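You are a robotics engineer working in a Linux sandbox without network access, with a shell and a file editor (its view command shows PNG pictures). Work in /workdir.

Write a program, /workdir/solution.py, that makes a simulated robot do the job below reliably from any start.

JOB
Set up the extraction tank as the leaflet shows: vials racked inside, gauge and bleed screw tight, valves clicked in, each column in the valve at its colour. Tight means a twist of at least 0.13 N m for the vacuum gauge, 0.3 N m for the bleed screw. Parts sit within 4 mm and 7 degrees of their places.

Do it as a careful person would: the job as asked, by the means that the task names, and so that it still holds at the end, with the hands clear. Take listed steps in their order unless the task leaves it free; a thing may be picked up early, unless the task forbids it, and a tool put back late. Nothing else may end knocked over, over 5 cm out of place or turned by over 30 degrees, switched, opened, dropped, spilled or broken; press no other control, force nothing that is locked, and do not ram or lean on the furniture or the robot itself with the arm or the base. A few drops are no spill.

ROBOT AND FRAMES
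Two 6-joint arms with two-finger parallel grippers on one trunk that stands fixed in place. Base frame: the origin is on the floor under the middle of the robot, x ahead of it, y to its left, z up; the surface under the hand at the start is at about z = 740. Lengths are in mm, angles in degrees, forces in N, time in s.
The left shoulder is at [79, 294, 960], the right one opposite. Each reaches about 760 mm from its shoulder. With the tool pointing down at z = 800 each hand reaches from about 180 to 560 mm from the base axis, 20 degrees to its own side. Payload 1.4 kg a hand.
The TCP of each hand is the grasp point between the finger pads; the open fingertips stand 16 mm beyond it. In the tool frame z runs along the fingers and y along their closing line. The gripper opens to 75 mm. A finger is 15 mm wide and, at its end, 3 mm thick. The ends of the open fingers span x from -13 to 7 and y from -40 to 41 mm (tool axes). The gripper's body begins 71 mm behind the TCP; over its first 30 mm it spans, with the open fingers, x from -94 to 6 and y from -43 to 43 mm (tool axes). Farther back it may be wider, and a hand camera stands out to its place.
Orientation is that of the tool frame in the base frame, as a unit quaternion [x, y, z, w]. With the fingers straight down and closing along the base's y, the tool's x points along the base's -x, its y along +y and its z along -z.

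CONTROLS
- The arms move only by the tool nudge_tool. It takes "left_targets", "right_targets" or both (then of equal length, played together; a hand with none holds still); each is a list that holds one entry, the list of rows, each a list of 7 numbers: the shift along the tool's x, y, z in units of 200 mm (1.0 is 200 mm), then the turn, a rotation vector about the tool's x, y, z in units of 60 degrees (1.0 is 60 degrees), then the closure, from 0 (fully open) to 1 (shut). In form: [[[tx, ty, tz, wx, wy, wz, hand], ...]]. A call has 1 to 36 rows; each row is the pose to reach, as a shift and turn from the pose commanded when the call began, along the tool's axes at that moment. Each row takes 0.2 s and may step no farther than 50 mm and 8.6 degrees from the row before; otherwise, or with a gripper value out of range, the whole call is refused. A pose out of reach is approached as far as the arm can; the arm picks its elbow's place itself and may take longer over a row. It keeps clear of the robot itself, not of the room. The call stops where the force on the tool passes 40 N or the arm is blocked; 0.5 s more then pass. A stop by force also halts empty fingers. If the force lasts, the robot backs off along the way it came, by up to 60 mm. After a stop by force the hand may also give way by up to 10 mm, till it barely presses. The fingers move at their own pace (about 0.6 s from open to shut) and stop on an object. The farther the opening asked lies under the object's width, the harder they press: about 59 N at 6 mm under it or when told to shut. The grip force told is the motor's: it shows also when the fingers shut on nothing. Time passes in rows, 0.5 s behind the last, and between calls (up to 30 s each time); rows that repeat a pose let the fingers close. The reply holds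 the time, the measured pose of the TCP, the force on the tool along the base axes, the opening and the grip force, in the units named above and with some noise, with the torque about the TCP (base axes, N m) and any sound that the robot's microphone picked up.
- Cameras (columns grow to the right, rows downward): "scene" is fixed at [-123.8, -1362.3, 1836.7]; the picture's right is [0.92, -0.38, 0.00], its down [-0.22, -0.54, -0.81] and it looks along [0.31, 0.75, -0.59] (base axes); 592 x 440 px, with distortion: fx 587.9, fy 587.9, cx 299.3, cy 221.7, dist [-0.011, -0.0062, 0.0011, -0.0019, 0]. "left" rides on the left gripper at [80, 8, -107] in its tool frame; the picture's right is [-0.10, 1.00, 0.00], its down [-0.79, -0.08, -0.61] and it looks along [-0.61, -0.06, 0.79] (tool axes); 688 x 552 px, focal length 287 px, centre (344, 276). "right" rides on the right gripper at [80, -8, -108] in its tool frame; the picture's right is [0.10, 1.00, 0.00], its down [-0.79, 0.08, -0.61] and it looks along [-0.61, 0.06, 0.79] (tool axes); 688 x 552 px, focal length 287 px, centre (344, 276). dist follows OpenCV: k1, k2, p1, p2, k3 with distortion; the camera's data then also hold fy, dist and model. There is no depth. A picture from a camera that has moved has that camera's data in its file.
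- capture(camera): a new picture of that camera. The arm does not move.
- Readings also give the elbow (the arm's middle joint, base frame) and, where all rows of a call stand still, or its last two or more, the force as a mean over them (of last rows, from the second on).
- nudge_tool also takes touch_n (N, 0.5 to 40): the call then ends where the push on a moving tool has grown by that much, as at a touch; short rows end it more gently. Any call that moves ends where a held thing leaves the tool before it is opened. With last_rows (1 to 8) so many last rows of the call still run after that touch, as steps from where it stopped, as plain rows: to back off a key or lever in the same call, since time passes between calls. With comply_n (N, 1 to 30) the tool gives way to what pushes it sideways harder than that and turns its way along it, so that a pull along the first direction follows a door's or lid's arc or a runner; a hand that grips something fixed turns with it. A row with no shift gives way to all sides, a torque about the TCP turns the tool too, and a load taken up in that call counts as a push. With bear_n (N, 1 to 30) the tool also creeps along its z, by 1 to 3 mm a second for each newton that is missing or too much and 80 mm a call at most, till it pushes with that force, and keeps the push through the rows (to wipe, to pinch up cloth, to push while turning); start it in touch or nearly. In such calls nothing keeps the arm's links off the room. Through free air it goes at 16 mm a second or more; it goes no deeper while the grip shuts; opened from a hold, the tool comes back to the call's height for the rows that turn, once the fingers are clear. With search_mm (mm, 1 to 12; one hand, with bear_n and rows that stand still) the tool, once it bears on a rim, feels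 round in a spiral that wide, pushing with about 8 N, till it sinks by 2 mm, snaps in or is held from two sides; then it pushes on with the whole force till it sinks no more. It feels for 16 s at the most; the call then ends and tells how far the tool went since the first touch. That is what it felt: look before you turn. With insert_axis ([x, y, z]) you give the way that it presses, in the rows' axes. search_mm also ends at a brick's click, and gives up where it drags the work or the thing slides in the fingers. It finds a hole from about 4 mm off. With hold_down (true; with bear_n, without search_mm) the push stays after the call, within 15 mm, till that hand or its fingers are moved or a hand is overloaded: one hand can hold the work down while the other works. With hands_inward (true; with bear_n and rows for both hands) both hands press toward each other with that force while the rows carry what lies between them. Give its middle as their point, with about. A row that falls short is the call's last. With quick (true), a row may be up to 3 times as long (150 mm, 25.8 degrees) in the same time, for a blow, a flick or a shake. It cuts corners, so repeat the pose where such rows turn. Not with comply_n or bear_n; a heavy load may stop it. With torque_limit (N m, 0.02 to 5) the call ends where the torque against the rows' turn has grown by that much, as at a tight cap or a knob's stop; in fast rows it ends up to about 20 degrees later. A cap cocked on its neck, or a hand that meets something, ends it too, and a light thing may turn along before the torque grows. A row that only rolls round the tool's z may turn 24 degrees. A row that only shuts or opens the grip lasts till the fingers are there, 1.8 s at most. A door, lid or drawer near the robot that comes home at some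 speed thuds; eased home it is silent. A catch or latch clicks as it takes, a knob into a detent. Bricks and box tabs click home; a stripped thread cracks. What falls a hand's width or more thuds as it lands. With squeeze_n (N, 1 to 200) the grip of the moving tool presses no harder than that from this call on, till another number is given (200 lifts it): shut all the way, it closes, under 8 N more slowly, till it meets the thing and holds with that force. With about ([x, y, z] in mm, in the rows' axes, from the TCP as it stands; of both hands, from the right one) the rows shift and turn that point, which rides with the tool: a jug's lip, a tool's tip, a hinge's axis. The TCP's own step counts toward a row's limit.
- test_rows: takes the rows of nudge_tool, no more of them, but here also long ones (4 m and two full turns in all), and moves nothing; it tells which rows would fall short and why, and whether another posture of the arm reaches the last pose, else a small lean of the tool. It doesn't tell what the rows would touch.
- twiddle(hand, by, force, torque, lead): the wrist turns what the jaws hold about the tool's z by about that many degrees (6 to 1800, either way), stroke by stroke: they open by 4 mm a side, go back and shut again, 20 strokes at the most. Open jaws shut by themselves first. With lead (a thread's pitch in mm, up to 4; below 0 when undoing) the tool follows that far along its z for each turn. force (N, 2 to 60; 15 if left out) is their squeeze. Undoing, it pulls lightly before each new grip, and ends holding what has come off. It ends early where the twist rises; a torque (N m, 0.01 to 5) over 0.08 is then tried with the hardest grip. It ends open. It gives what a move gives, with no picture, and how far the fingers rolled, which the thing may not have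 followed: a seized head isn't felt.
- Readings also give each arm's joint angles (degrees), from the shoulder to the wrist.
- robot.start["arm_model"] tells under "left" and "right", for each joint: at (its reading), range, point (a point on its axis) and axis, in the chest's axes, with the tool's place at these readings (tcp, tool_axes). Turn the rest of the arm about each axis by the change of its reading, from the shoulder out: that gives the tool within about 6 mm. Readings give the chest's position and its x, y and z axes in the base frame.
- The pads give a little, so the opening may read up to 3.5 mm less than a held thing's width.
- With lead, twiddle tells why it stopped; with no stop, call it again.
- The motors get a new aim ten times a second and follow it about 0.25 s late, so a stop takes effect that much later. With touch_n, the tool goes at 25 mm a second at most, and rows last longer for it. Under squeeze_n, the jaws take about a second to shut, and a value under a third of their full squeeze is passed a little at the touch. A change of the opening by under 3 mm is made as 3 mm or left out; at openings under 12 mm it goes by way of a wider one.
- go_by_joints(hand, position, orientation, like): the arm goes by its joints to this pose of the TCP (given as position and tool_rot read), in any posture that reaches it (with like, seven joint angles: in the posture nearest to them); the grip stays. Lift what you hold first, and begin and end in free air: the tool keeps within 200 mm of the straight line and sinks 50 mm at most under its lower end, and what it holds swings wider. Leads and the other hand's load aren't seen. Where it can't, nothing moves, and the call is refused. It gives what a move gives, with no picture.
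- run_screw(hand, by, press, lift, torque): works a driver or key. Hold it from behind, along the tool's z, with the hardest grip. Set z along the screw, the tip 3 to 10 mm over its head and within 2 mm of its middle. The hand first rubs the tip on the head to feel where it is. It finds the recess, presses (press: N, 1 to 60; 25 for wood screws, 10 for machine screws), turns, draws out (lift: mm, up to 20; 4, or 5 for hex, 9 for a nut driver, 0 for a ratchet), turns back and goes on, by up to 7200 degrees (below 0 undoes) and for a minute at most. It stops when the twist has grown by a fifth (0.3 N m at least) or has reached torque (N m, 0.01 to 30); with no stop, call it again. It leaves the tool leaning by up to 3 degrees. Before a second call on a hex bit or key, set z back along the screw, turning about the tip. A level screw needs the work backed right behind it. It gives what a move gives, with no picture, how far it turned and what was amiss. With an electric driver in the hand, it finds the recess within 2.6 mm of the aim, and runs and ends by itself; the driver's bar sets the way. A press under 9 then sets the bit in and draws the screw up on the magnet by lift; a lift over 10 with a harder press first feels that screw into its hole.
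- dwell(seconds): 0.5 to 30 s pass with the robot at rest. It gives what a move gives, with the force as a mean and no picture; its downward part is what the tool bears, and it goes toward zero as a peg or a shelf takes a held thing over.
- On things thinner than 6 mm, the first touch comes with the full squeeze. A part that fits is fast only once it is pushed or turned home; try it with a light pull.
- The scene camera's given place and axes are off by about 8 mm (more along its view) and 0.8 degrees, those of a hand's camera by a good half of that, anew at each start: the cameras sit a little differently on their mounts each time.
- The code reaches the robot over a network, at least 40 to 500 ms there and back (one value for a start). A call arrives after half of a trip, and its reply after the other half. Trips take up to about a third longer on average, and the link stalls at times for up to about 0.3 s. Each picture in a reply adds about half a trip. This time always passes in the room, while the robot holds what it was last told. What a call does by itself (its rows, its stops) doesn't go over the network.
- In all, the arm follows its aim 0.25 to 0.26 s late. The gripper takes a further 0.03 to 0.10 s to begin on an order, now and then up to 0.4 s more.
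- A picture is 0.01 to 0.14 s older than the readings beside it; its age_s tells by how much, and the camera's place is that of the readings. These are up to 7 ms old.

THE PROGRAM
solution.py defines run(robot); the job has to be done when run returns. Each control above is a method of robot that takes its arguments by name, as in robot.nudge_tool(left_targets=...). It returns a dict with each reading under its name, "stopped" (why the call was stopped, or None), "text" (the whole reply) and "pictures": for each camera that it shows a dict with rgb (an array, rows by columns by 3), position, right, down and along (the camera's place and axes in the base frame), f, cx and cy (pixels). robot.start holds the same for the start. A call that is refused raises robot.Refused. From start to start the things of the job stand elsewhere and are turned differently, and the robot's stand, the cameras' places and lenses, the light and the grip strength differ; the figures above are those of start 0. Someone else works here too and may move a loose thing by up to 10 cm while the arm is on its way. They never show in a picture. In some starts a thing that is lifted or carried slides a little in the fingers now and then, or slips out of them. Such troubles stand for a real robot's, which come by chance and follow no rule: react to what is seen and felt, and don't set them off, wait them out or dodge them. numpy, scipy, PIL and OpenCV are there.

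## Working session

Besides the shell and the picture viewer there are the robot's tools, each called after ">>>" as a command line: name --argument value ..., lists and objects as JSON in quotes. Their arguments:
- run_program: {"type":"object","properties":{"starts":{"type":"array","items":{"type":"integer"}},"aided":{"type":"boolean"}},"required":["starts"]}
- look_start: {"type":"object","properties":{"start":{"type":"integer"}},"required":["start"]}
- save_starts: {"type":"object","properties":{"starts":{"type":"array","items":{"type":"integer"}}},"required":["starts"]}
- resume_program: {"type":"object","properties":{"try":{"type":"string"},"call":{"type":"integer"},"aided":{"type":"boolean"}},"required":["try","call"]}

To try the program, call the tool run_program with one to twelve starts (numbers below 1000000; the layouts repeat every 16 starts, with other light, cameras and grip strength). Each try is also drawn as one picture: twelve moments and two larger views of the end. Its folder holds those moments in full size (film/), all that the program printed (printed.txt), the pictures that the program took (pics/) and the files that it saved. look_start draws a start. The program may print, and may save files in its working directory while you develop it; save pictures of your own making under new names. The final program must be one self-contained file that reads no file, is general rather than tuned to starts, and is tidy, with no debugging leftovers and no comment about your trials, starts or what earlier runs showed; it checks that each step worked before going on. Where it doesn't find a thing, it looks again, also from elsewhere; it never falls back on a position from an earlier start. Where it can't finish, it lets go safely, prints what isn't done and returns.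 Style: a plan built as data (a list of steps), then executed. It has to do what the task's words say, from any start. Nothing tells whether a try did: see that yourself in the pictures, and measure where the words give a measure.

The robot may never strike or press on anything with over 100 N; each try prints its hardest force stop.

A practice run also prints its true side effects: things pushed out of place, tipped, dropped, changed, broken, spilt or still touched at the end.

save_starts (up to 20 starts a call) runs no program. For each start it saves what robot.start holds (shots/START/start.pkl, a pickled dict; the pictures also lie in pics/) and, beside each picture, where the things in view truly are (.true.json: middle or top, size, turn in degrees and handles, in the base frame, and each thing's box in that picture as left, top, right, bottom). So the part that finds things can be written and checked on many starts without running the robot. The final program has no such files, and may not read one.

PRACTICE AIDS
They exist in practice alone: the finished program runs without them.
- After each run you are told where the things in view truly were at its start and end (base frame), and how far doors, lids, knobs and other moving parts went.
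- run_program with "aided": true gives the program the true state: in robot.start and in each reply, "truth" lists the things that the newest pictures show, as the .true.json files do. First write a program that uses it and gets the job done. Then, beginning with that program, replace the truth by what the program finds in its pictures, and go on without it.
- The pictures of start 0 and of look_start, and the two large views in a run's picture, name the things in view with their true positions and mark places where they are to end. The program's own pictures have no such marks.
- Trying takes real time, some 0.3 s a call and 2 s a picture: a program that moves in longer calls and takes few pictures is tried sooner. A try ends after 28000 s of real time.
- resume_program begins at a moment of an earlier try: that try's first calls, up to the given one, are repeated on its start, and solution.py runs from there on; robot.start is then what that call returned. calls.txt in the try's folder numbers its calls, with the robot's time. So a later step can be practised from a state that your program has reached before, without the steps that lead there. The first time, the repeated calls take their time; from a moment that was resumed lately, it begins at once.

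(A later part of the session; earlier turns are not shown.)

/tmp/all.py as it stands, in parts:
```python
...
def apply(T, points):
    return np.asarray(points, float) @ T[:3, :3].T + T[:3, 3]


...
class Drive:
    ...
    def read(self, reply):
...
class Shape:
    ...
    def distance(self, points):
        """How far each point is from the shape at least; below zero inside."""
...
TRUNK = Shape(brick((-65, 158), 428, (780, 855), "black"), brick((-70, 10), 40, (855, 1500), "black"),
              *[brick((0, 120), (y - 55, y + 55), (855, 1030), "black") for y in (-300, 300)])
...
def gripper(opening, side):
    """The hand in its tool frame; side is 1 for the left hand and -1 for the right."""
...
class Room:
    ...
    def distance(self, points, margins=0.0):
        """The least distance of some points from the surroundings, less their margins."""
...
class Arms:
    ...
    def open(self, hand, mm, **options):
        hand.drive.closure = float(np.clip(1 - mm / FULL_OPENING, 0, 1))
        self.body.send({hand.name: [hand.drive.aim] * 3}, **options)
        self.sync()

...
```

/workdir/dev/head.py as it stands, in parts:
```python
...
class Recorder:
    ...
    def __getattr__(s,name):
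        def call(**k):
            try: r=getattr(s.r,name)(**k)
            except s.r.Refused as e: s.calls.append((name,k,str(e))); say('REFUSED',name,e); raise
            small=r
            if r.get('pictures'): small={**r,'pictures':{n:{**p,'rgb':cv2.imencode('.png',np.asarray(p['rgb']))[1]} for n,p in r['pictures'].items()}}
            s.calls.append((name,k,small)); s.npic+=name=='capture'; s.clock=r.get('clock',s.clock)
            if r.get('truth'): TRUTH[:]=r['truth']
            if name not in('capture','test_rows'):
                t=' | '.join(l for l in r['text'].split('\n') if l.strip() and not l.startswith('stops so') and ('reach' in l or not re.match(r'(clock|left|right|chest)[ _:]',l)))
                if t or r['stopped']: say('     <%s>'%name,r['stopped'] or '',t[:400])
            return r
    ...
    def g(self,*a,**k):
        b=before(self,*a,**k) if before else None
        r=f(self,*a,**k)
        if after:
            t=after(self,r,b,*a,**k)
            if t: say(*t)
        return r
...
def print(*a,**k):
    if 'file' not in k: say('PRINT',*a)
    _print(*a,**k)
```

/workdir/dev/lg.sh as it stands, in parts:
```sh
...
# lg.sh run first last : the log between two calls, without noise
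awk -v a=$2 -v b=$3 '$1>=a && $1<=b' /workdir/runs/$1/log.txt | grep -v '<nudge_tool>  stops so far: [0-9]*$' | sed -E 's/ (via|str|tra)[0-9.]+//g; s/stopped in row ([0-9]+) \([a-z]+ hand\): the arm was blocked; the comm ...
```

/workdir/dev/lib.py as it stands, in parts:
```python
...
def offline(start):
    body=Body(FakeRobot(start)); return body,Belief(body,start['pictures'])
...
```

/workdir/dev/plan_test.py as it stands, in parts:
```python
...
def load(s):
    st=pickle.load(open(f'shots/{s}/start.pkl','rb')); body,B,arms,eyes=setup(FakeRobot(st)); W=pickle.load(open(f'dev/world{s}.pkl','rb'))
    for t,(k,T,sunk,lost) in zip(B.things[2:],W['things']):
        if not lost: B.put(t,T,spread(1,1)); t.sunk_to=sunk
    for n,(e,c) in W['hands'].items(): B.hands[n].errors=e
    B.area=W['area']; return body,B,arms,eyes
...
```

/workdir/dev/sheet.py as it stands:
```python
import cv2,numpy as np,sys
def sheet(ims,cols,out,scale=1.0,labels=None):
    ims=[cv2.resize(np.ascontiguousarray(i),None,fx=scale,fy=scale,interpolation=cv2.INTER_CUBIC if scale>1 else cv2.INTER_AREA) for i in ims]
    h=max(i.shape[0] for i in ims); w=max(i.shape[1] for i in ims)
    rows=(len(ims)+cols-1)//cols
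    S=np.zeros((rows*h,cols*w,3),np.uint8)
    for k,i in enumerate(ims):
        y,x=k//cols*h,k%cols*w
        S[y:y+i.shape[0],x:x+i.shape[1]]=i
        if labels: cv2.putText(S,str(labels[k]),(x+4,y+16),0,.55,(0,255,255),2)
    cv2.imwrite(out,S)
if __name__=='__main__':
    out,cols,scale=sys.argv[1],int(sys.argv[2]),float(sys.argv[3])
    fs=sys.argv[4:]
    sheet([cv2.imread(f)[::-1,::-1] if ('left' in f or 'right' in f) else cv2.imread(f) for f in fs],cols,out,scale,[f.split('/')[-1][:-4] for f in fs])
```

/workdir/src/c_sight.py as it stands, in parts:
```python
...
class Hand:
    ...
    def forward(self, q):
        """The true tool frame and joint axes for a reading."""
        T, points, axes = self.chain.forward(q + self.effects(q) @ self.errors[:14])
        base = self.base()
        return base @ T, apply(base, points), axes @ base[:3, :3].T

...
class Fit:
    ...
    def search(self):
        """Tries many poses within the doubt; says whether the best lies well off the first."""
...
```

```bash
cd /workdir; cat > dev/strokes.py <<'E'
import sys,re
for r in sys.argv[1:]:
    print('==',r); cur=[]
    for l in open(f'/workdir/runs/{r}/log.txt'):
        if 'STEP' in l and 'screw' in l or 'OFFSET' in l or 'PRINT' in l or 'FAILED' in l: print(l[10:130].rstrip())
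        m=re.search(r'swing (-?\d+): (-?[\d.]+) ft (-?[\d.]+).* o ([\d.]+) (\d+)N',l)
        if m: cur.append(('%s/%s'%(m[2],m[3])).replace('0.','.')); N=m[5]
        if 'nudge' in l: cur.append('<%s>'%l[25:100].strip())
        if 'push' in l or 'lower' in l: print('    ',l[12:100].rstrip())
        m=re.search(r'TELL (.*?) belief \[(.*?)\] true \[(.*?)\] \[\(\[.*?, ([\d.]+)\], ',l)
        if m: print(m[1],' '.join(cur),(N+'N') if cur else '','| z',m[2].split()[-1],m[3].replace('.0',''),'lid',m[4]); cur=[]
E
python3 dev/strokes.py 011_start4 011_start2 011_start3 | cut -c1-220;  python3 dev/strokes.py 011_start13 | tail -14 | cut -c1-300
```

```text
== 011_start4
       lower [ 0.9 -0.6 13.2] -> [ 1.  -0.6  5.8] F [1.5 1.9 0.8]
        push 5 [ 0.7 -0.2  4.8] F [-0.1  1.5  2.3] lean 0.7
        push 0 [ 0.9 -0.3  5.1] F [ 1.9  1.6 -2. ] lean 0.8
       lower [-0.6 -1.6  9. ] -> [0.8 0.  3.1] F [ 0.1  0.3 -1.9]
        push 5 [0.2 0.4 1.6] F [ 0.5 -0.2  1.8] lean 0.2
        push 0 [1.2 0.4 2.2] F [ 2.5 -0.7 -2.4] lean 0.4
 STEP ('screw_test', 'screw', (3, 10, 20), [(0, 0)], [(12, 59, 10)])
 OFFSET 0 0
       lower [ 0.6 -0.1 16.5] -> [ 1.8 -0.3  6.3] F [ 0.8 -0.4  6.7]
        push 3 [ 1.4 -0.4  5.7] F [-0.4  0.9  5.4] lean 0.2
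        push 10 [ 1.1 -0.7  5.1] F [ 0.7  1.  10.9] lean 0.1
        push 20 [ 0.1 -1.1  2.6] F [ 0.6  2.3 22.1] lean 0.1
        push 0 [ 1.5 -1.2  5.7] F [-0.9  0.7  3.5] lean 0.6
held   | z 32.5 ([499, -328, 879], 164, 0) lid 848.0
released   | z 31.9 ([499, -328, 879], 164, 0) lid 848.0
stroke 0 .31/-.01 .66/.28 .57/.19 .34/.26 .26/.28 .02/.20 55N | z 33.1 ([498, -328, 878], -32, 0) lid 848.0
stroke 1 .05/-.09 .57/.26 .50/.27 .29/.27 .23/.27 .02/.22 55N | z 32.9 ([498, -328, 877], 131, 0) lid 848.0
stroke 2 -.54/.01 .08/.27 .21/.23 .28/.26 .40/.26 .37/.29 55N | z 32.6 ([498, -329, 876], -65, 0) lid 848.0
stroke 3 .31/-.05 .52/.29 .37/.28 .41/.24 .42/.20 .11/.24 55N | z 32.3 ([498, -328, 875], 99, 0) lid 848.0
stroke 4 .27/-.01 .57/.23 .56/.30 .38/.32 .23/.26 .19/.21 54N | z 29.7 ([498, -328, 875], -97, 0) lid 848.0
stroke 5 -.25/-.03 .44/.27 .47/.23 .31/.22 .48/.23 .21/.23 55N | z 29. ([499, -328, 874], 67, 0) lid 848.0
stroke 6 -.12/.00 .41/.27 .24/.24 .32/.24 .34/.27 .20/.27 55N | z 28.4 ([498, -329, 873], -128, 0) lid 848.0
stroke 7 .04/-.01 .51/.22 .48/.29 .37/.28 .34/.25 .19/.30 56N | z 28. ([498, -328, 872], 35, 0) lid 848.0
stroke 8 -.13/-.02 .29/.23 .26/.25 .33/.23 .32/.24 .39/.27 55N | z 26. ([498, -328, 871], -161, 0) lid 848.0
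stroke 9 .50/.00 .75/.22 .61/.25 .33/.27 .01/.29 -.22/.25 54N | z 25.5 ([498, -328, 870], 6, 0) lid 848.0
stroke 10 -.19/-.04 .46/.25 .42/.27 .30/.27 .32/.29 .27/.25 56N | z 25. ([498, -328, 870], 170, 0) lid 848.0
stroke 11 -.09/-.05 .72/.29 .71/.42 .78/.72 .62/.52 .50/.38 55N | z 24.7 ([498, -328, 870], 164, 0) lid 848.0
end   | z 24.7 ([498, -328, 870], 164, 0) lid 848.0
 STEP ('screw_test', 'gauge', (3,), [(0, 0)], [(8, 59, 5)])
 OFFSET 0 0
       lower [-0.5  1.  13.9] -> [-1.2  1.8  2.8] F [3.7 0.4 7.9]
        push 3 [-1.3  1.7  2.6] F [ 0.4 -0.7  6.8] lean 0.4
        push 0 [-1.1  1.8  2.8] F [-0.7 -1.9  3.8] lean 0.4
held   | z 29.8 ([504, -105, 878], 40, 0) lid 848.0
released   | z 29.7 ([504, -105, 878], 40, 0) lid 848.0
stroke 0 -.37/-.02 -.30/.05 -.05/.04 .08/.03 .02/.05 .25/.04 54N | z 29.7 ([505, -104, 877], -140, 0) lid 848.0
stroke 1 -.09/-.01 -.14/.08 .14/.03 .08/.06 .17/.03 .46/.04 55N | z 29.4 ([504, -105, 876], 40, 0) lid 848.0
stroke 2 -.23/-.01 -.50/.03 -.08/.06 .11/.05 .03/.05 .59/.06 55N | z 29.1 ([505, -104, 875], -140, 0) lid 848.0
stroke 3 .38/-.03 .14/.09 .07/.05 .06/.08 -.19/.05 .20/.03 54N | z 27.2 ([505, -105, 875], 41, 0) lid 848.0
stroke 4 .17/-.03 .09/.12 .07/.05 .07/.08 .16/.07 -.62/.02 55N | z 26.7 ([505, -104, 874], -139, 0) lid 848.0
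stroke 5 -.23/-.05 -.05/.06 .04/.07 .11/.06 .01/.06 .49/.30 55N | z 26.3 ([504, -105, 873], 42, 0) lid 848.0
stroke 6 .08/-.02 .71/.59 <ol> stopped in row 6 (right hand): the held thing left the tool; the comman> -.08/.00 .02/.00 .08/.04 -.10/.01 37N | z 26.3 ([502, -106, 874], 40, 2) lid 849.0
stroke 7 -.36/-.03 1.02/.90 .96/1.04 1.00/.83 1.56/1.15 1.19/.69 53N | z 25.1 ([505, -105, 873], 40, 0) lid 848.0
end   | z 25. ([505, -105, 873], 40, 0) lid 848.0
 PRINT clock 671 pics 51 cpu 47
== 011_start2
       lower [ 0.2  0.2 12.4] -> [ 0.3 -0.1  1.8] F [ 3.4 -2.3  2.5]
        push 5 [-0.4  0.4  0.5] F [ 1.7 -1.3  5.2] lean 0.2
        push 0 [-0.6  0.8  0.5] F [-5.3  2.5 -2.1] lean 0.2
 STEP ('screw_test', 'screw', (3,), [(0, 0), (0, 0), (0, 0), (0, 0)], [(3, 15, 0), (8, 59, 5)])
 OFFSET 0 0
       lower [-0.4  0.1 16.3] -> [1.5 0.8 6.5] F [ 2.1 -0.9  4.2]
        push 3 [1.1 0.7 6.1] F [-0.4 -1.7  3.2] lean 0.4
        push 0 [1.2 0.8 6.1] F [-0.3 -0.9  3.1] lean 0.5
held   | z 32.3 ([491, -129, 879], -15, 0) lid 848.0
released   | z 34.8 ([491, -129, 879], -15, 0) lid 848.0
 OFFSET 0 0
       lower [ 0.2 -0.1 15.8] -> [ 1.8 -0.4  6.6] F [1.5 3.2 9.1]
        push 3 [ 1.6 -1.2  6.3] F [-2.8  0.5  4.5] lean 1.2
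        push 0 [ 1.8 -1.4  6.6] F [2.7 2.7 3.3] lean 1.1
held   | z 32.4 ([489, -132, 884], -16, 1) lid 852.0
released   | z 35.1 ([489, -132, 884], -16, 1) lid 851.0
 OFFSET 0 0
       lower [-0.1  0.5 14.5] -> [ 1.4 -0.1  5.8] F [0.2 1.3 4.5]
        push 3 [ 1.3 -0.4  5.5] F [ 0.3 -0.6  5.4] lean 2.6
        push 0 [ 1.5 -0.4  5.7] F [-2.   0.3  0.7] lean 2.7
held   | z 31.8 ([487, -139, 885], -16, 1) lid 853.0
released   | z 34.2 ([488, -138, 886], -16, 2) lid 852.0
 OFFSET 0 0
       lower [ 0.3 -0.1 15.7] -> [ 1.4 -0.7  7.4] F [-0.2  1.5  7.2]
        push 3 [ 0.7 -1.2  6.6] F [-0.4  0.3  5.3] lean 0.2
        push 0 [ 0.7 -1.2  7.1] F [-1.4  0.   0.9] lean 0.5
held   | z 33.7 ([473, -148, 886], -16, 2) lid 854.0
released   | z 35.8 ([474, -148, 885], -15, 0) lid 854.0
stroke 0 .03/-.05 .15/.20 .31/.21 .37/.27 .31/.29 .41/.21 16N | z 36.2 ([464, -140, 884], 173, 0) lid 854.0
stroke 1 -.15/-.04 -.19/.05 <ol> stopped in row 4 (right hand): the held thing left the tool; the comman> 3.27/.05 .01/.05 .05/.05 .01/.03 22N | z 36.2 ([571, -136, 794], -148, 2) lid 764.0
end   | z 36.1 ([571, -136, 794], -148, 2) lid 764.0
 PRINT elf,thing,*r)
 PRINT clock 338 pics 53 cpu 48
== 011_start3
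       lower [-0.2  0.3  9.1] -> [-0.2  0.2  1.9] F [3.  2.5 1.2]
        push 5 [-1.1 -0.  -0.1] F [3.3 3.1 5.8] lean 0.4
        push 0 [-1.   0.   0.4] F [-2.1 -0.4 -0.6] lean 0.4
 STEP ('screw_test', 'screw', (3,), [(0, 0), (1.2, 0), (-1.2, 0), (0, 1.2), (0, -1.2), (0, 0)], [(10, 59, 2)])
 OFFSET 0 0
       lower [ 0.1  0.2 13.6] -> [-0.1 -0.   7.3] F [2.  1.4 6.7]
        push 3 [-0.9 -0.5  6.5] F [0.8 1.1 4.4] lean 0.6
        push 0 [-0.7 -0.4  6.9] F [-1.8 -1.   1.2] lean 0.5
held   | z 33.3 ([457, -132, 879], 145, 0) lid 848.0
released   | z 33.3 ([457, -132, 879], 145, 0) lid 848.0
 OFFSET 1.2 0
       lower [-0.5 -0.4 17. ] -> [-1.5 -0.3  5.4] F [ 1.  -0.3  5.3]
        push 3 [-1.7 -0.4  4.6] F [0.9 0.2 7. ] lean 1.4
        push 0 [-1.6 -0.5  5.1] F [ 1.7 -0.6  3.9] lean 1.3
held   | z 37.1 ([450, -138, 885], 145, 0) lid 851.0
released <ol>  heard: thud> 22N | z 37.1 ([388, -210, 778], -158, 0) lid 851.0
 OFFSET -1.2 0
 FAILED the screw is nowhere to be seen
 PRINT FAILED ('screw_test', 'screw', (3,), [(0, 0), (1.2, 0), (-1.2, 0), (0, 1.2), (0, -1.2), (0, 0)], [(10, 59, 2)]) t
 PRINT clock 417 pics 68 cpu 92
stroke 9 -.13/.00 .19/.31 .31/.26 .30/.26 .41/.25 .30/.14 25N | z 25.8 ([472, -268, 871], -140, 0) lid 848.0
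stroke 10 -.13/-.07 .08/.27 .19/.27 .38/.26 .53/.16 .50/.25 27N | z 25.3 ([473, -268, 870], 43, 0) lid 848.0
stroke 11 .19/-.08 .55/.25 .29/.24 .31/.28 .39/.34 .22/.22 32N | z 25. ([472, -268, 870], -80, 0) lid 848.0
end   | z 24.8 ([472, -268, 870], -80, 0) lid 848.0
 STEP ('screw_test', 'gauge', (3,), [(0, 0)], [(8, 20, 3)])
 OFFSET 0 0
       lower [ 0.1 -0.2 14.5] -> [0.6 1.3 4.3] F [0.  0.5 5.3]
        push 3 [0.7 1.2 3.9] F [-2.9 -1.6  3.8] lean 0.3
        push 0 [0.3 1.5 3.6] F [-2.8 -0.6  1.5] lean 0.4
held <ol> stopped in row 4 (right hand): the force on the tool passed its limit a> <ol> stopped in row 4 (right hand): the force on the tool passed its limit a> 32N | z 30.3 ([492, -45, 878], -109, 1) lid 848.0
released   | z 29.9 ([491, -45, 878], -109, 0) lid 848.0
stroke 0 5.10/-.02 3.52/.03 1.47/.05 -.45/.03 -1.96/.04 -4.29/.03 17N | z 29.9 ([491, -44, 877], 111, 0) lid 848.0
end   | z 30. ([491, -44, 877], 111, 0) lid 848.0
 PRINT clock 456 pics 44 cpu 42
```

```bash
cd /workdir; export OPENBLAS_NUM_THREADS=1
cat > /tmp/r.py <<'E'
exec(open('/workdir/dev/lib.py').read())
np.set_printoptions(precision=0,suppress=True)
st,calls=pickle.load(open('runs/011_start13/calls.pkl','rb')); S=pickle.load(open('runs/011_start13/states.pkl','rb'))[-1][1]
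body,B=offline(st); h=B.hands['right']; h.errors=S['hands']['right']['errors']; print('errors',np.degrees(h.errors[:6]),h.errors[14:17])
for k in range(197,207):
    n,a,r=calls[k]
    if n!='nudge_tool': continue
    h.drive.read(r); q=h.drive.motors; T,J,_=h.forward(q); g=gripper(round(h.drive.opening),-1).cloud; d=TRUNK.distance(apply(T,g)); dn=TRUNK.distance(apply(h.drive.told,g))
    print(k+1,r['stopped'] and 'STOP',T[:3,3],'q',np.degrees(q),'true %.0f'%d.min(),g[d.argmin()],apply(T,g)[d.argmin()],'nom %.0f'%dn.min(),'wrist',apply(T,h.chain.wrist),'knee',J[3],'F',h.drive.force)
E
python3 /tmp/r.py; grep -H "brought lid\|brought rack" runs/010_start*/log.txt | sed 's/runs.010_start//; s/.log.txt: *[0-9]* *[0-9]* *brought//' | tr '\n' ';' | cut -c1-2600
```

```text
errors [ 1.  0. -0. -4.  1. -2.] [-17.   1.   2.]
198 None [ 281. -487.  823.] q [-38.   3. 144.   7.  93.   9.] true 22 [  92.   -4. -118.] [ 180. -391.  877.] nom 31 wrist [ 248. -453.  988.] knee [ 218. -431. 1052.] F [ 2. -1.  0.]
200 None [ 279. -486.  799.] q [-38.   8. 146.   0.  93.   9.] true 18 [  92.   -4. -125.] [ 176. -388.  861.] nom 26 wrist [ 247. -454.  965.] knee [ 218. -432. 1029.] F [ 3.  0. 12.]
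201 STOP [ 271. -482.  792.] q [-37.  10. 144.   4.  95.   9.] true 14 [  92.   -4. -125.] [ 172. -385.  864.] nom 25 wrist [ 251. -453.  961.] knee [ 225. -434. 1027.] F [ 0. -0. -0.]
202 None [ 281. -487.  801.] q [-38.   8. 146.  -1.  93.   9.] true 19 [  92.   -4. -125.] [ 177. -389.  860.] nom 27 wrist [ 247. -453.  966.] knee [ 216. -430. 1030.] F [1. 0. 4.]
203 STOP [ 273. -482.  794.] q [-38.  10. 144.   4.  94.   9.] true 15 [  92.   -4. -125.] [ 173. -386.  864.] nom 25 wrist [ 250. -454.  962.] knee [ 223. -435. 1028.] F [ 0. -0.  0.]
204 None [ 284. -490.  797.] q [-38.   9. 146.  -3.  93.   9.] true 19 [  80.  -12. -135.] [ 177. -399.  870.] nom 27 wrist [ 248. -454.  962.] knee [ 217. -431. 1025.] F [ 1. -1. -1.]
205 None [ 281. -486.  770.] q [-38.  15. 148.  -9.  93.   9.] true 14 [  80.  -12. -143.] [ 172. -395.  852.] nom 25 wrist [ 247. -454.  935.] knee [ 217. -432.  999.] F [-0.  1.  2.]
206 None [ 281. -486.  770.] q [-38.  15. 148.  -9.  93.   9.] true 14 [  80.  -12. -143.] [ 172. -395.  852.] nom 25 wrist [ 247. -454.  935.] knee [ 217. -432.  999.] F [ 1. -0.  1.]
207 None [ 279. -481.  808.] q [-37.   6. 146.   3.  93.  10.] true 17 [  92.   -4. -125.] [ 175. -384.  870.] nom 28 wrist [ 246. -450.  974.] knee [ 216. -429. 1038.] F [-1.  0. -2.]
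0 rack [0.  2.2 1.1] lean 0.6;0 lid [-0.3 -2.5  0.3] lean 0.2;0 rack [-0.2 -0.1 -0.8] lean 0.2;0 lid [0.5 0.9 0.5] lean 0.3;0 lid [-0.8 -0.1  0.7] lean 0.2;1 rack [-0.2 -1.6  0.3] lean 0.6;1 lid [-0.1 -1.1  0.7] lean 0.3;1 rack [0.7 1.8 0.2] lean 0.6;1 lid [-0.5 -3.3  0.6] lean 0.4;1 lid [-0.5  0.1 -0. ] lean 0.2;10 rack [-1.7  2.1 -0.3] lean 0.8;10 lid [ 1.  -0.1  1. ] lean 0.3;10 rack [-1.8  1.2  0.6] lean 0.6;10 lid [-0.2 -1.8  0.1] lean 0.3;10 lid [0.5 0.3 0.4] lean 0.3;11 rack [-0.   0.6  0. ] lean 0.1;11 lid [ 1.2 -1.3  0.4] lean 0.2;11 rack [-1.4  0.3 -0.4] lean 0.3;11 lid [0.1 0.1 0.4] lean 0.3;11 lid [-0.5 -0.5  0.4] lean 0.1;12 lid [ 0.1 -3.5  0.5] lean 0.3;12 rack [-1.3  1.3  0.2] lean 0.5;12 lid [-0.7 -1.6  0.3] lean 0.3;12 lid [ 0.  -0.8  0.4] lean 0.3;13 rack [-2.8 -0.2  1.2] lean 0.4;13 lid [-0.8 -1.7  0.2] lean 0.1;13 lid [0.9 0.3 0.8] lean 0.4;14 rack [ 0.2 -2.  -1. ] lean 0.3;14 lid [-0.7 -1.2  0.3] lean 0.2;14 rack [1.  2.5 0.7] lean 0.3;14 lid [ 1.  -1.9  0.3] lean 0.4;14 lid [0.2 0.2 0.4] lean 0.2;15 rack [-0.3 -1.3 -1.2] lean 0.3;15 lid [0.1 0.3 0.4] lean 0.2;15 rack [-1.2  0.2 -1. ] lean 0.1;15 lid [-1.6  1.4  0.9] lean 0.5;15 lid [ 1.4 -0.2  0.3] lean 0.2;4 lid [-1.1 -1.1  0.1] lean 0.2;4 rack [ 0.8 -0.9 -0.4] lean 0.6;4 lid [ 0.6 -0.7  0.7] lean 0.3;4 lid [ 0.2 -0.1 -0.3] lean 0.3;5 rack [ 0.2 -0.  -1. ] lean 0.3;5 lid [ 0.7 -0.9  0.2] lean 0.2;5 rack [ 1.  -1.2  0.6] lean 0.4;5 lid [ 0.8 -1.5  0.3] lean 0.4;5 lid [-0.1 -0.1  0.3] lean 0.2;6 rack [0.3 1.8 0.4] lean 0.7;6 lid [-0.8 -1.3  0.2] lean 0.3;6 rack [-1.5 -2.3  2. ] lean 0.7;6 lid [ 1.2 -0.9  0.6] lean 0.3;6 lid [ 0.4 -0.1  0.7] lean 0.2;7 rack [ 1.2 -0.7 -0.9] lean 0.2;7 lid [ 2.2 -1.1  0.4] lean 0.3;7 rack [-0.2 -3.5 -1.8] lean 0.3;7 lid [ 0.4 -3.5  0.6] lean 0.3;7 lid [-0.1 -0.5  0.3]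 lean 0.2;
```

```bash
cd /workdir; for s in 1; do sed -n '/STEP (.set_rack/,/STEP (.draw_tank/p' runs/010_start$s/log.txt | grep -v "push" | cut -c6-130 | head -26; done; grep -H "left the tool\|slipped\|thud" runs/010_start*/log.txt | sed 's/runs.010_start//; s/.log.txt//; s/<nudge_tool>//' | cut -c1-120 | awk '!s[$1$2]++' | head -40
```

```text
  252 STEP ('set_rack',)
  252  plan rack [ 306.4 -265.   773.9] axis [ 0. -0.  1.] right a0 w28 [ 0.  0. 48.] cost 6.2  0.4s
  269   look r 
  275   straddle (306 -264 794 y-89 p0) err [-0.4  0.6 -0.7] open 42
  276   grasp 27.7/28.0 59N
  278   look r rac0.76 shift [-1.8  1.  -0.3] 1.2deg
  282   look r rac0.95 shift [ 0.1  0.3 -1.1] 0.8deg
  282   carry (484 -225 904 y-90 p-0) open 27.7 [ 2.4  7.8 95.9] lean 1.2
  293    lower [ 1.  -1.2 83.5] -> [ 1.6  0.7 78.5] F [ 3.7 -1.   8. ]
  295   peck False [-1.   1.2 78.6] lean 0.6
  296   look r tan0.52 rac0.76 shift [-0.1 -0.5  0.8] 0.6deg
  306    lower [ 0.4 -1.6 84.6] -> [ 0.9 -0.8 78.2] F [2.8 0.4 7.3]
  308   peck False [ 0.9  0.5 78.5] lean 0.4
  309   look r tan0.53 rac0.72 shift [-0.3 -0.3  0.8] 0.5deg
  316    lower [ 0.5 -0.1 85. ] -> [ 1.6 -0.2 78.2] F [2.5 1.3 9. ]
  318   peck False [ 1.   1.3 78.6] lean 0.4
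  320   look r rac0.95 via0.59 shift [ 0.1  0.1 -0.6] 0.2deg
  326    lower [-0.2 -0.  82. ] -> [-0.2  0.4 77.7] F [2.  0.3 8.9]
  328   peck False [-0.2 -0.1 78.3] lean 0.2
  330   look r tan0.52 rac0.74 shift [-0.3 -0.1  0.7] 0.4deg
  336    lower [-0.3  0.4 82.2] -> [ 0.2  0.5 77.2] F [3.3 0.2 7.7]
  338   peck False [-0.3  0.4 77.9] lean 0.3
  340   look r rac0.70 via0.52 shift [-0.2 -0.1  0.3] 0.3deg
  345    lower [-0.  -0.5 83.1] -> [ 0.9 -0.  77.9] F [ 0.6 -0.5  6.5]
  347   peck False [ 0.2  1.  78.3] lean 0.1
  348   look r rac0.74 shift [-0.2 -0.1 -0. ] 0.2deg
0: 682  1140        heard: thud
10: 570  1162        heard: thud | stops so far: 3
10: 910  1761        heard: thud, thud | stops so far: 22
10:1041  2075        heard: thud | stops so far: 22
11: 406   778        heard: thud, thud, thud, thud
11: 661  1333        heard: thud | stops so far: 6
13: 591   967        heard: thud | stops so far: 6
13: 621  1072        heard: thud | stops so far: 6
13: 630  1095        heard: thud, thud | stops so far: 6
13: 631  1096        heard: thud | stops so far: 6
14: 110   232       stopped in row 5 (right hand): the held thing left the tool; the commanded pose is now the measured 
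14: 210   389       stopped in row 5 (right hand): the held thing left the tool; the commanded pose is now the measured 
14: 455   770        heard: thud, thud
14: 456   772        heard: thud, thud, thud, thud
15: 368   610       stopped in row 1 (right hand): the held thing left the tool; the commanded pose is now the measured 
15: 642  1160       stopped in row 4 (left hand): the held thing left the tool; the commanded pose is now the measured o
5: 492   949        heard: thud, thud, thud, thud | stops so far: 4
7: 684  1148       stopped in row 6 (right hand): the held thing left the tool; the commanded pose is now the measured o
7: 685  1150       stopped in row 1 (right hand): the held thing left the tool; the commanded pose is now the measured o
7: 767  1306       stopped in row 36 (left hand): the held thing left the tool; the commanded pose is now the measured o
7:1047  1778        heard: thud | stops so far: 13
```

```bash
cd /workdir; export OPENBLAS_NUM_THREADS=1; cat > /tmp/r.py <<'E'
exec(open('/workdir/dev/lib.py').read())
import re
from scipy.optimize import differential_evolution
D=pickle.load(open('runs/011_start0/reach.pkl','rb')); body,B=offline(pickle.load(open('shots/0/start.pkl','rb')))
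bad=[];good=[]
for n,a,q,t,o in D:
    ch=body.drives[n].chain; s=1 if n=='left' else -1; F=lambda k:ch.forward(a+(q-a)*k/36)[0]
    if 'meet the robot' in t:
        k=int(re.search(r'\(row (\d+)',t)[1]); bad.append((s,F(k))); good.append((s,F(k-1)))
    elif 'short' not in t: good.append((s,F(36)))
def rest(s,T):
    g=gripper(75,s).cloud; g=g[g[:,0]<10]; return TRUNK.distance(apply(T,g)).min()
rb=np.array([rest(*b) for b in bad]); rg=np.array([rest(*b) for b in good])
print('rest: bad',np.sort(rb).round()); print('good',np.sort(rg)[:30].round())
cam=[b for b,r in zip(bad,rb) if r>16]; print(len(cam))
# camera: a box along its own axes
R=np.array([[-.79,0,-.61],[0,1,0],[-.61,0,.79]])
def cd(p,L):
    u,v,w=np.meshgrid(np.linspace(-p[0],p[1],5),np.linspace(-p[2],p[2],5),np.linspace(-p[3],p[4],5)); P=np.c_[u.ravel(),v.ravel(),w.ravel()]@R
    return TRUNK.distance(np.vstack([apply(T,P+[80,8*s,-107.5]) for s,T in L])).reshape(len(L),-1).min(1)
near=[g for g,d in zip(good,cd([20,20,20,30,5],good)) if d<25]
def f(p): return np.maximum(cd(p,cam)-5,0).sum()+np.maximum(5-cd(p,near),0).sum()
r=differential_evolution(f,[(5,40),(5,40),(5,40),(5,50),(0,20)],maxiter=25,popsize=8,seed=0,polish=False); print(r.x,r.fun); print(cd(r.x,cam).round(),np.sort(cd(r.x,near))[:15].round())
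E
python3 /tmp/r.py; python3 - <<'E'
import cv2
im=cv2.imread('/workdir/start0/pics/000_scene.png'); print(im.shape); cv2.imwrite('/workdir/v/a.png',cv2.resize(im[0:300,130:450],None,fx=3,fy=3,interpolation=cv2.INTER_CUBIC))
E
```

```text
rest: bad [-23. -22. -18. -14. -12. -11.  -9.  -8.  -7.  -7.  -7.  -5.  -4.  -3.  -3.  -3.  -3.  -2.  -2.  -2.  -2.  -1.  -1.  -1.  -0.   0.   0.   0.   1.   1.   2.   2.   2.   2.   2.   2.   2.
   3.   3.   3.   4.   4.   4.   5.   5.   6.   6.   7.   9.  13.  18.  20.  21.  24.  28.  30.  30.  31.  33.  36.  39.  39.  42.  44.  46.  48.  52.  54.  61.  63.  65.  67.]
good [-17. -11.  -9.  -9.  -6.  -3.  -3.  -2.  -0.   2.   3.   4.   4.   4.   5.   5.   5.   6.   6.   6.   6.   6.   6.   6.   7.   7.   7.   7.   7.   7.]
22
[ 5.04 39.82 11.75 24.02  0.17] 78.14874275466372
[-2. -5.  4. 73.  3. -0. -4. -0. -3. -2.  5.  3. -6. -3. -2.  3. -6. -4.  1. -5.  4. -1.] [-3.  3.  5.  5.  5.  6.  6.  6.  6.  6.  6.  7.  7.  7.  7.]
(440, 592, 3)
```

View /workdir/v/a.png

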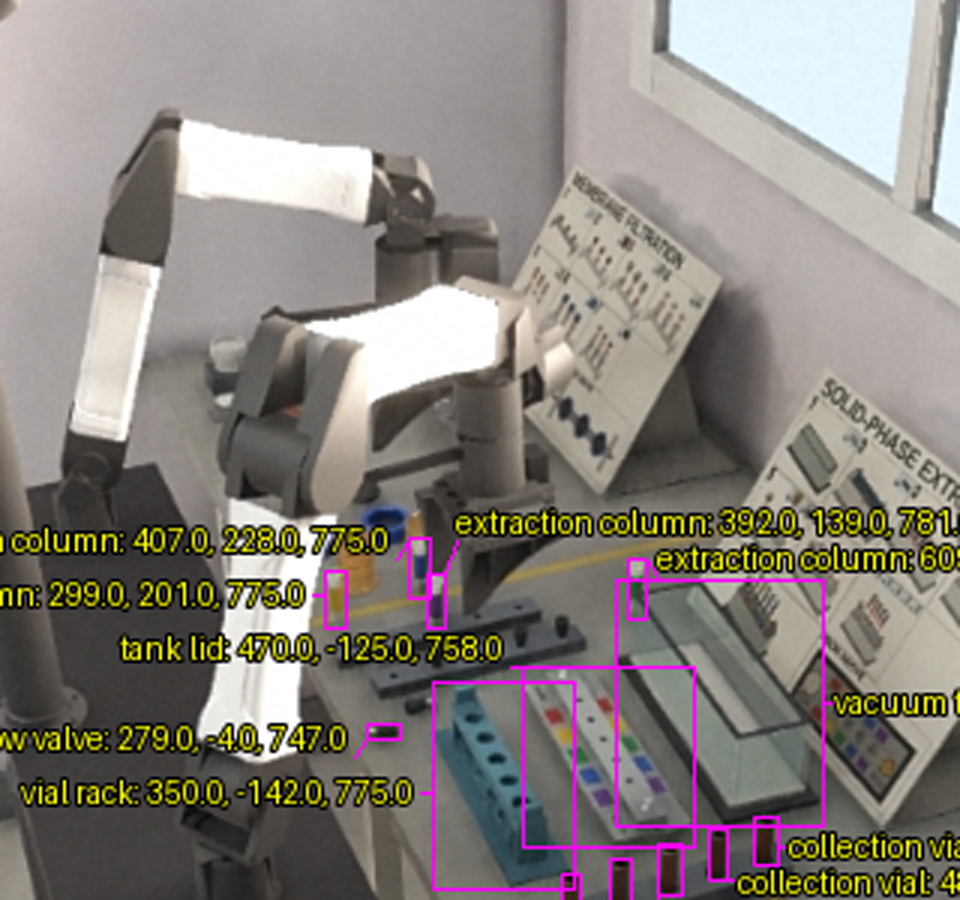

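```bash
cd /workdir; cat dev/lg.sh; for a in "10 556 571" "10 897 911" "15 632 645" "7 676 687" "7 760 769"; do set -- $a; echo "== $1"; awk -v a=$2 -v b=$3 '$1>=a && $1<=b' runs/010_start$1/log.txt | grep -v "^ *[0-9]* *[0-9]* *push" | cut -c1-150 | sed 's/  */ /g' | tail -9; done
```

```text
#!/bin/bash
# lg.sh run first last : the log between two calls, without noise
awk -v a=$2 -v b=$3 '$1>=a && $1<=b' /workdir/runs/$1/log.txt | grep -v '<nudge_tool>  stops so far: [0-9]*$' | sed -E 's/ (via|str|tra)[0-9.]+//g; s/stopped in row ([0-9]+) \([a-z]+ hand\): the arm was blocked; the commanded pose is now the measured one/BLOCKED r\1/g; s/\| stops so far.*//; s/stops so far.*//; s/  +/ /g; s/\[ /[/g; s/^ *([0-9]+) [0-9]+/\1/' | cut -c1-${4:-150}
== 10
 564 1154 lower [-0.2 0.5 14.8] -> [ 0.3 -0.4 3.2] F [-0.5 0.8 0. ]
 565 1155 <nudge_tool> stops so far: 2
 566 1157 <nudge_tool> stops so far: 2
 567 1159 <nudge_tool> stopped in row 4 (left hand): the arm was blocked; the commanded pose is now the measured one stops so far: 3 | stopped i
 568 1160 <nudge_tool> stops so far: 3
 568 1160 peck True [-4. 1.3 -1.2] lean 2.2
 569 1161 <nudge_tool> stops so far: 3
 570 1162 <nudge_tool> heard: thud | stops so far: 3
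 571 1164 <nudge_tool> stops so far: 3
== 10
 905 1755 <nudge_tool> stops so far: 22
 905 1755 lower [ 0. 1.1 13.4] -> [ 2.2 -5. 4.6] F [-0.3 0.3 1. ]
 906 1756 <nudge_tool> stops so far: 22
 907 1757 <nudge_tool> stops so far: 22
 908 1758 <nudge_tool> stops so far: 22
 908 1758 peck True [ 6.9 -4.9 1.7] lean 1.4
 909 1760 <nudge_tool> stops so far: 22
 910 1761 <nudge_tool> heard: thud, thud | stops so far: 22
 911 1764 <nudge_tool> stops so far: 22
== 15
 639 1156 <nudge_tool> stops so far: 3
 640 1157 <nudge_tool> stops so far: 3
 641 1159 <nudge_tool> stops so far: 3
 642 1160 <nudge_tool> stopped in row 4 (left hand): the held thing left the tool; the commanded pose is now the measured one stops so far: 3 | 
 642 1160 PRINT Trying again, since the valve has slipped out.
 643 1161 <nudge_tool> stops so far: 3
 644 1163 <nudge_tool> stops so far: 3
 644 1163 relocate valve
 645 1170 <nudge_tool> stops so far: 3
== 7
 679 1134 swing -35: 0.41 ft 0.31 err [-8.7 -5.1 -0.3] o 25.1 16N
 681 1142 swing 210: -0.26 ft -0.01 err [ 1.9 -1.1 -0.3] o 40.0 0N
 683 1146 swing -35: -0.05 ft 0.13 err [-5.9 -4.8 0. ] o 25.1 12N
 684 1148 <nudge_tool> stopped in row 6 (right hand): the held thing left the tool; the commanded pose is now the measured one stopped in row 6 
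 684 1148 swing -35: -0.13 ft 0.02 err [-10.1 -11.5 0.5] o 0.7 0N
 685 1150 <nudge_tool> stopped in row 1 (right hand): the held thing left the tool; the commanded pose is now the measured one stopped in row 1 
 685 1150 swing -35: 5.45 ft 0.00 err [-13.4 -13.4 1. ] o 0.7 0N
 686 1152 swing -35: 0.07 ft 0.01 err [-16.1 -4.4 0.5] o 0.7 0N
 687 1154 swing -35: -0.07 ft 0.01 err [-15.4 -0.6 -0.3] o 0.7 0N
== 7
 764 1296 <nudge_tool> stops so far: 1
 764 1296 grasp 12.9/14.4 60N
 765 1298 <nudge_tool> stops so far: 1
 766 1298 look l val1.00 shift [ 6. -1.3 1.2] 3.5deg
 767 1306 <nudge_tool> stopped in row 36 (left hand): the held thing left the tool; the commanded pose is now the measured one heard: thud, thud
 767 1306 PRINT Trying again, since the left arm was stopped on its way.
 768 1307 <nudge_tool> stops so far: 1
 769 1309 <nudge_tool> stops so far: 1
 769 1309 relocate valve
```

```bash
cd /workdir; export OPENBLAS_NUM_THREADS=1; cat > /tmp/r.py <<'E'
exec(open('/workdir/dev/lib.py').read())
import re,collections
c=collections.Counter(); ex={}
for f in sorted(glob.glob('runs/010_start*/calls.pkl')):
    st,calls=pickle.load(open(f,'rb'))
    for k,(n,a,r) in enumerate(calls):
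        if n!='nudge_tool' or isinstance(r,str): continue
        for l in r['text'].split('\n'):
            if l.startswith('heard') or 'reach' in l or l.startswith('stopped'):
                key=re.sub(r'[\d.]+','N',re.sub('left|right','H',l)); key=re.sub(r'(, thud)+','',key); c[key]+=1; ex[key]=l,r['stopped']
for k,n in c.most_common(14): print(n,ex[k][0][:330],'| stopped:',bool(ex[k][1]))
E
python3 /tmp/r.py; for s in 0 1 4 5 6 7 10 12 13 15; do echo -n "$s: "; sed -n "/STEP ('screw_on', 'screw'/,/STEP ('[cp]/p" runs/010_start$s/log.txt | grep -o "swing -[0-9]*: [-0-9.]* ft [-0-9.]*" | awk '{printf "%s ",$5}' | cut -c1-110; echo; done
```

```text
94 stopped in row 4 (right hand): the arm was blocked; the commanded pose is now the measured one | stopped: True
61 left hand out of reach, approached as far as the arm can: row 25 (row 25: the arm would meet the robot's body; short by 14.0 mm and 4.0 degrees) | stopped: False
36 heard: snap | stopped: False
15 heard: thud | stopped: False
8 stopped in row 4 (right hand): the force on the tool passed its limit at 42 N (the readings are from after the stop); the commanded pose is now the measured one | stopped: True
7 stopped in row 36 (left hand): the held thing left the tool; the commanded pose is now the measured one | stopped: True
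6 left hand out of reach, approached as far as the arm can: row 9 (row 9: joint 4 at its end (1 is at the shoulder); short by 8.0 mm and 4.0 degrees) | stopped: False
1 left hand out of reach, approached as far as the arm can: row 15 (row 15: the arm can't take that pose from this posture; short by 14.0 mm and 4.0 degrees) | stopped: False
0: 0.18 0.19 0.22 0.21 0.15 0.21 

1: 0.21 0.23 0.28 0.19 0.13 0.28 

4: 0.20 0.22 0.21 0.24 0.25 0.18 

5: 0.24 0.19 0.22 0.18 0.15 0.20 0.13 0.11 0.23 0.20 0.17 0.21 

6: 0.24 0.21 0.18 0.27 0.24 0.21 

7: 0.26 0.21 0.21 0.26 0.20 0.31 0.13 0.02 0.00 0.01 0.01 0.01 0.21 0.12 0.21 0.13 0.16 0.14 

10: 0.20 0.16 0.24 0.24 0.22 0.22 

12: 0.22 0.28 0.25 0.26 0.27 0.19 

13: 0.27 0.22 0.22 0.24 0.27 0.23 0.23 0.22 0.21 0.16 0.22 0.19 

15: 0.24 0.24 0.24 0.19 0.24 0.24 0.26 0.14 0.18 0.26 0.28 0.23 0.20 0.24 0.26 0.23 0.23 0.26 0.25 0.25 0.21 0.25 
```

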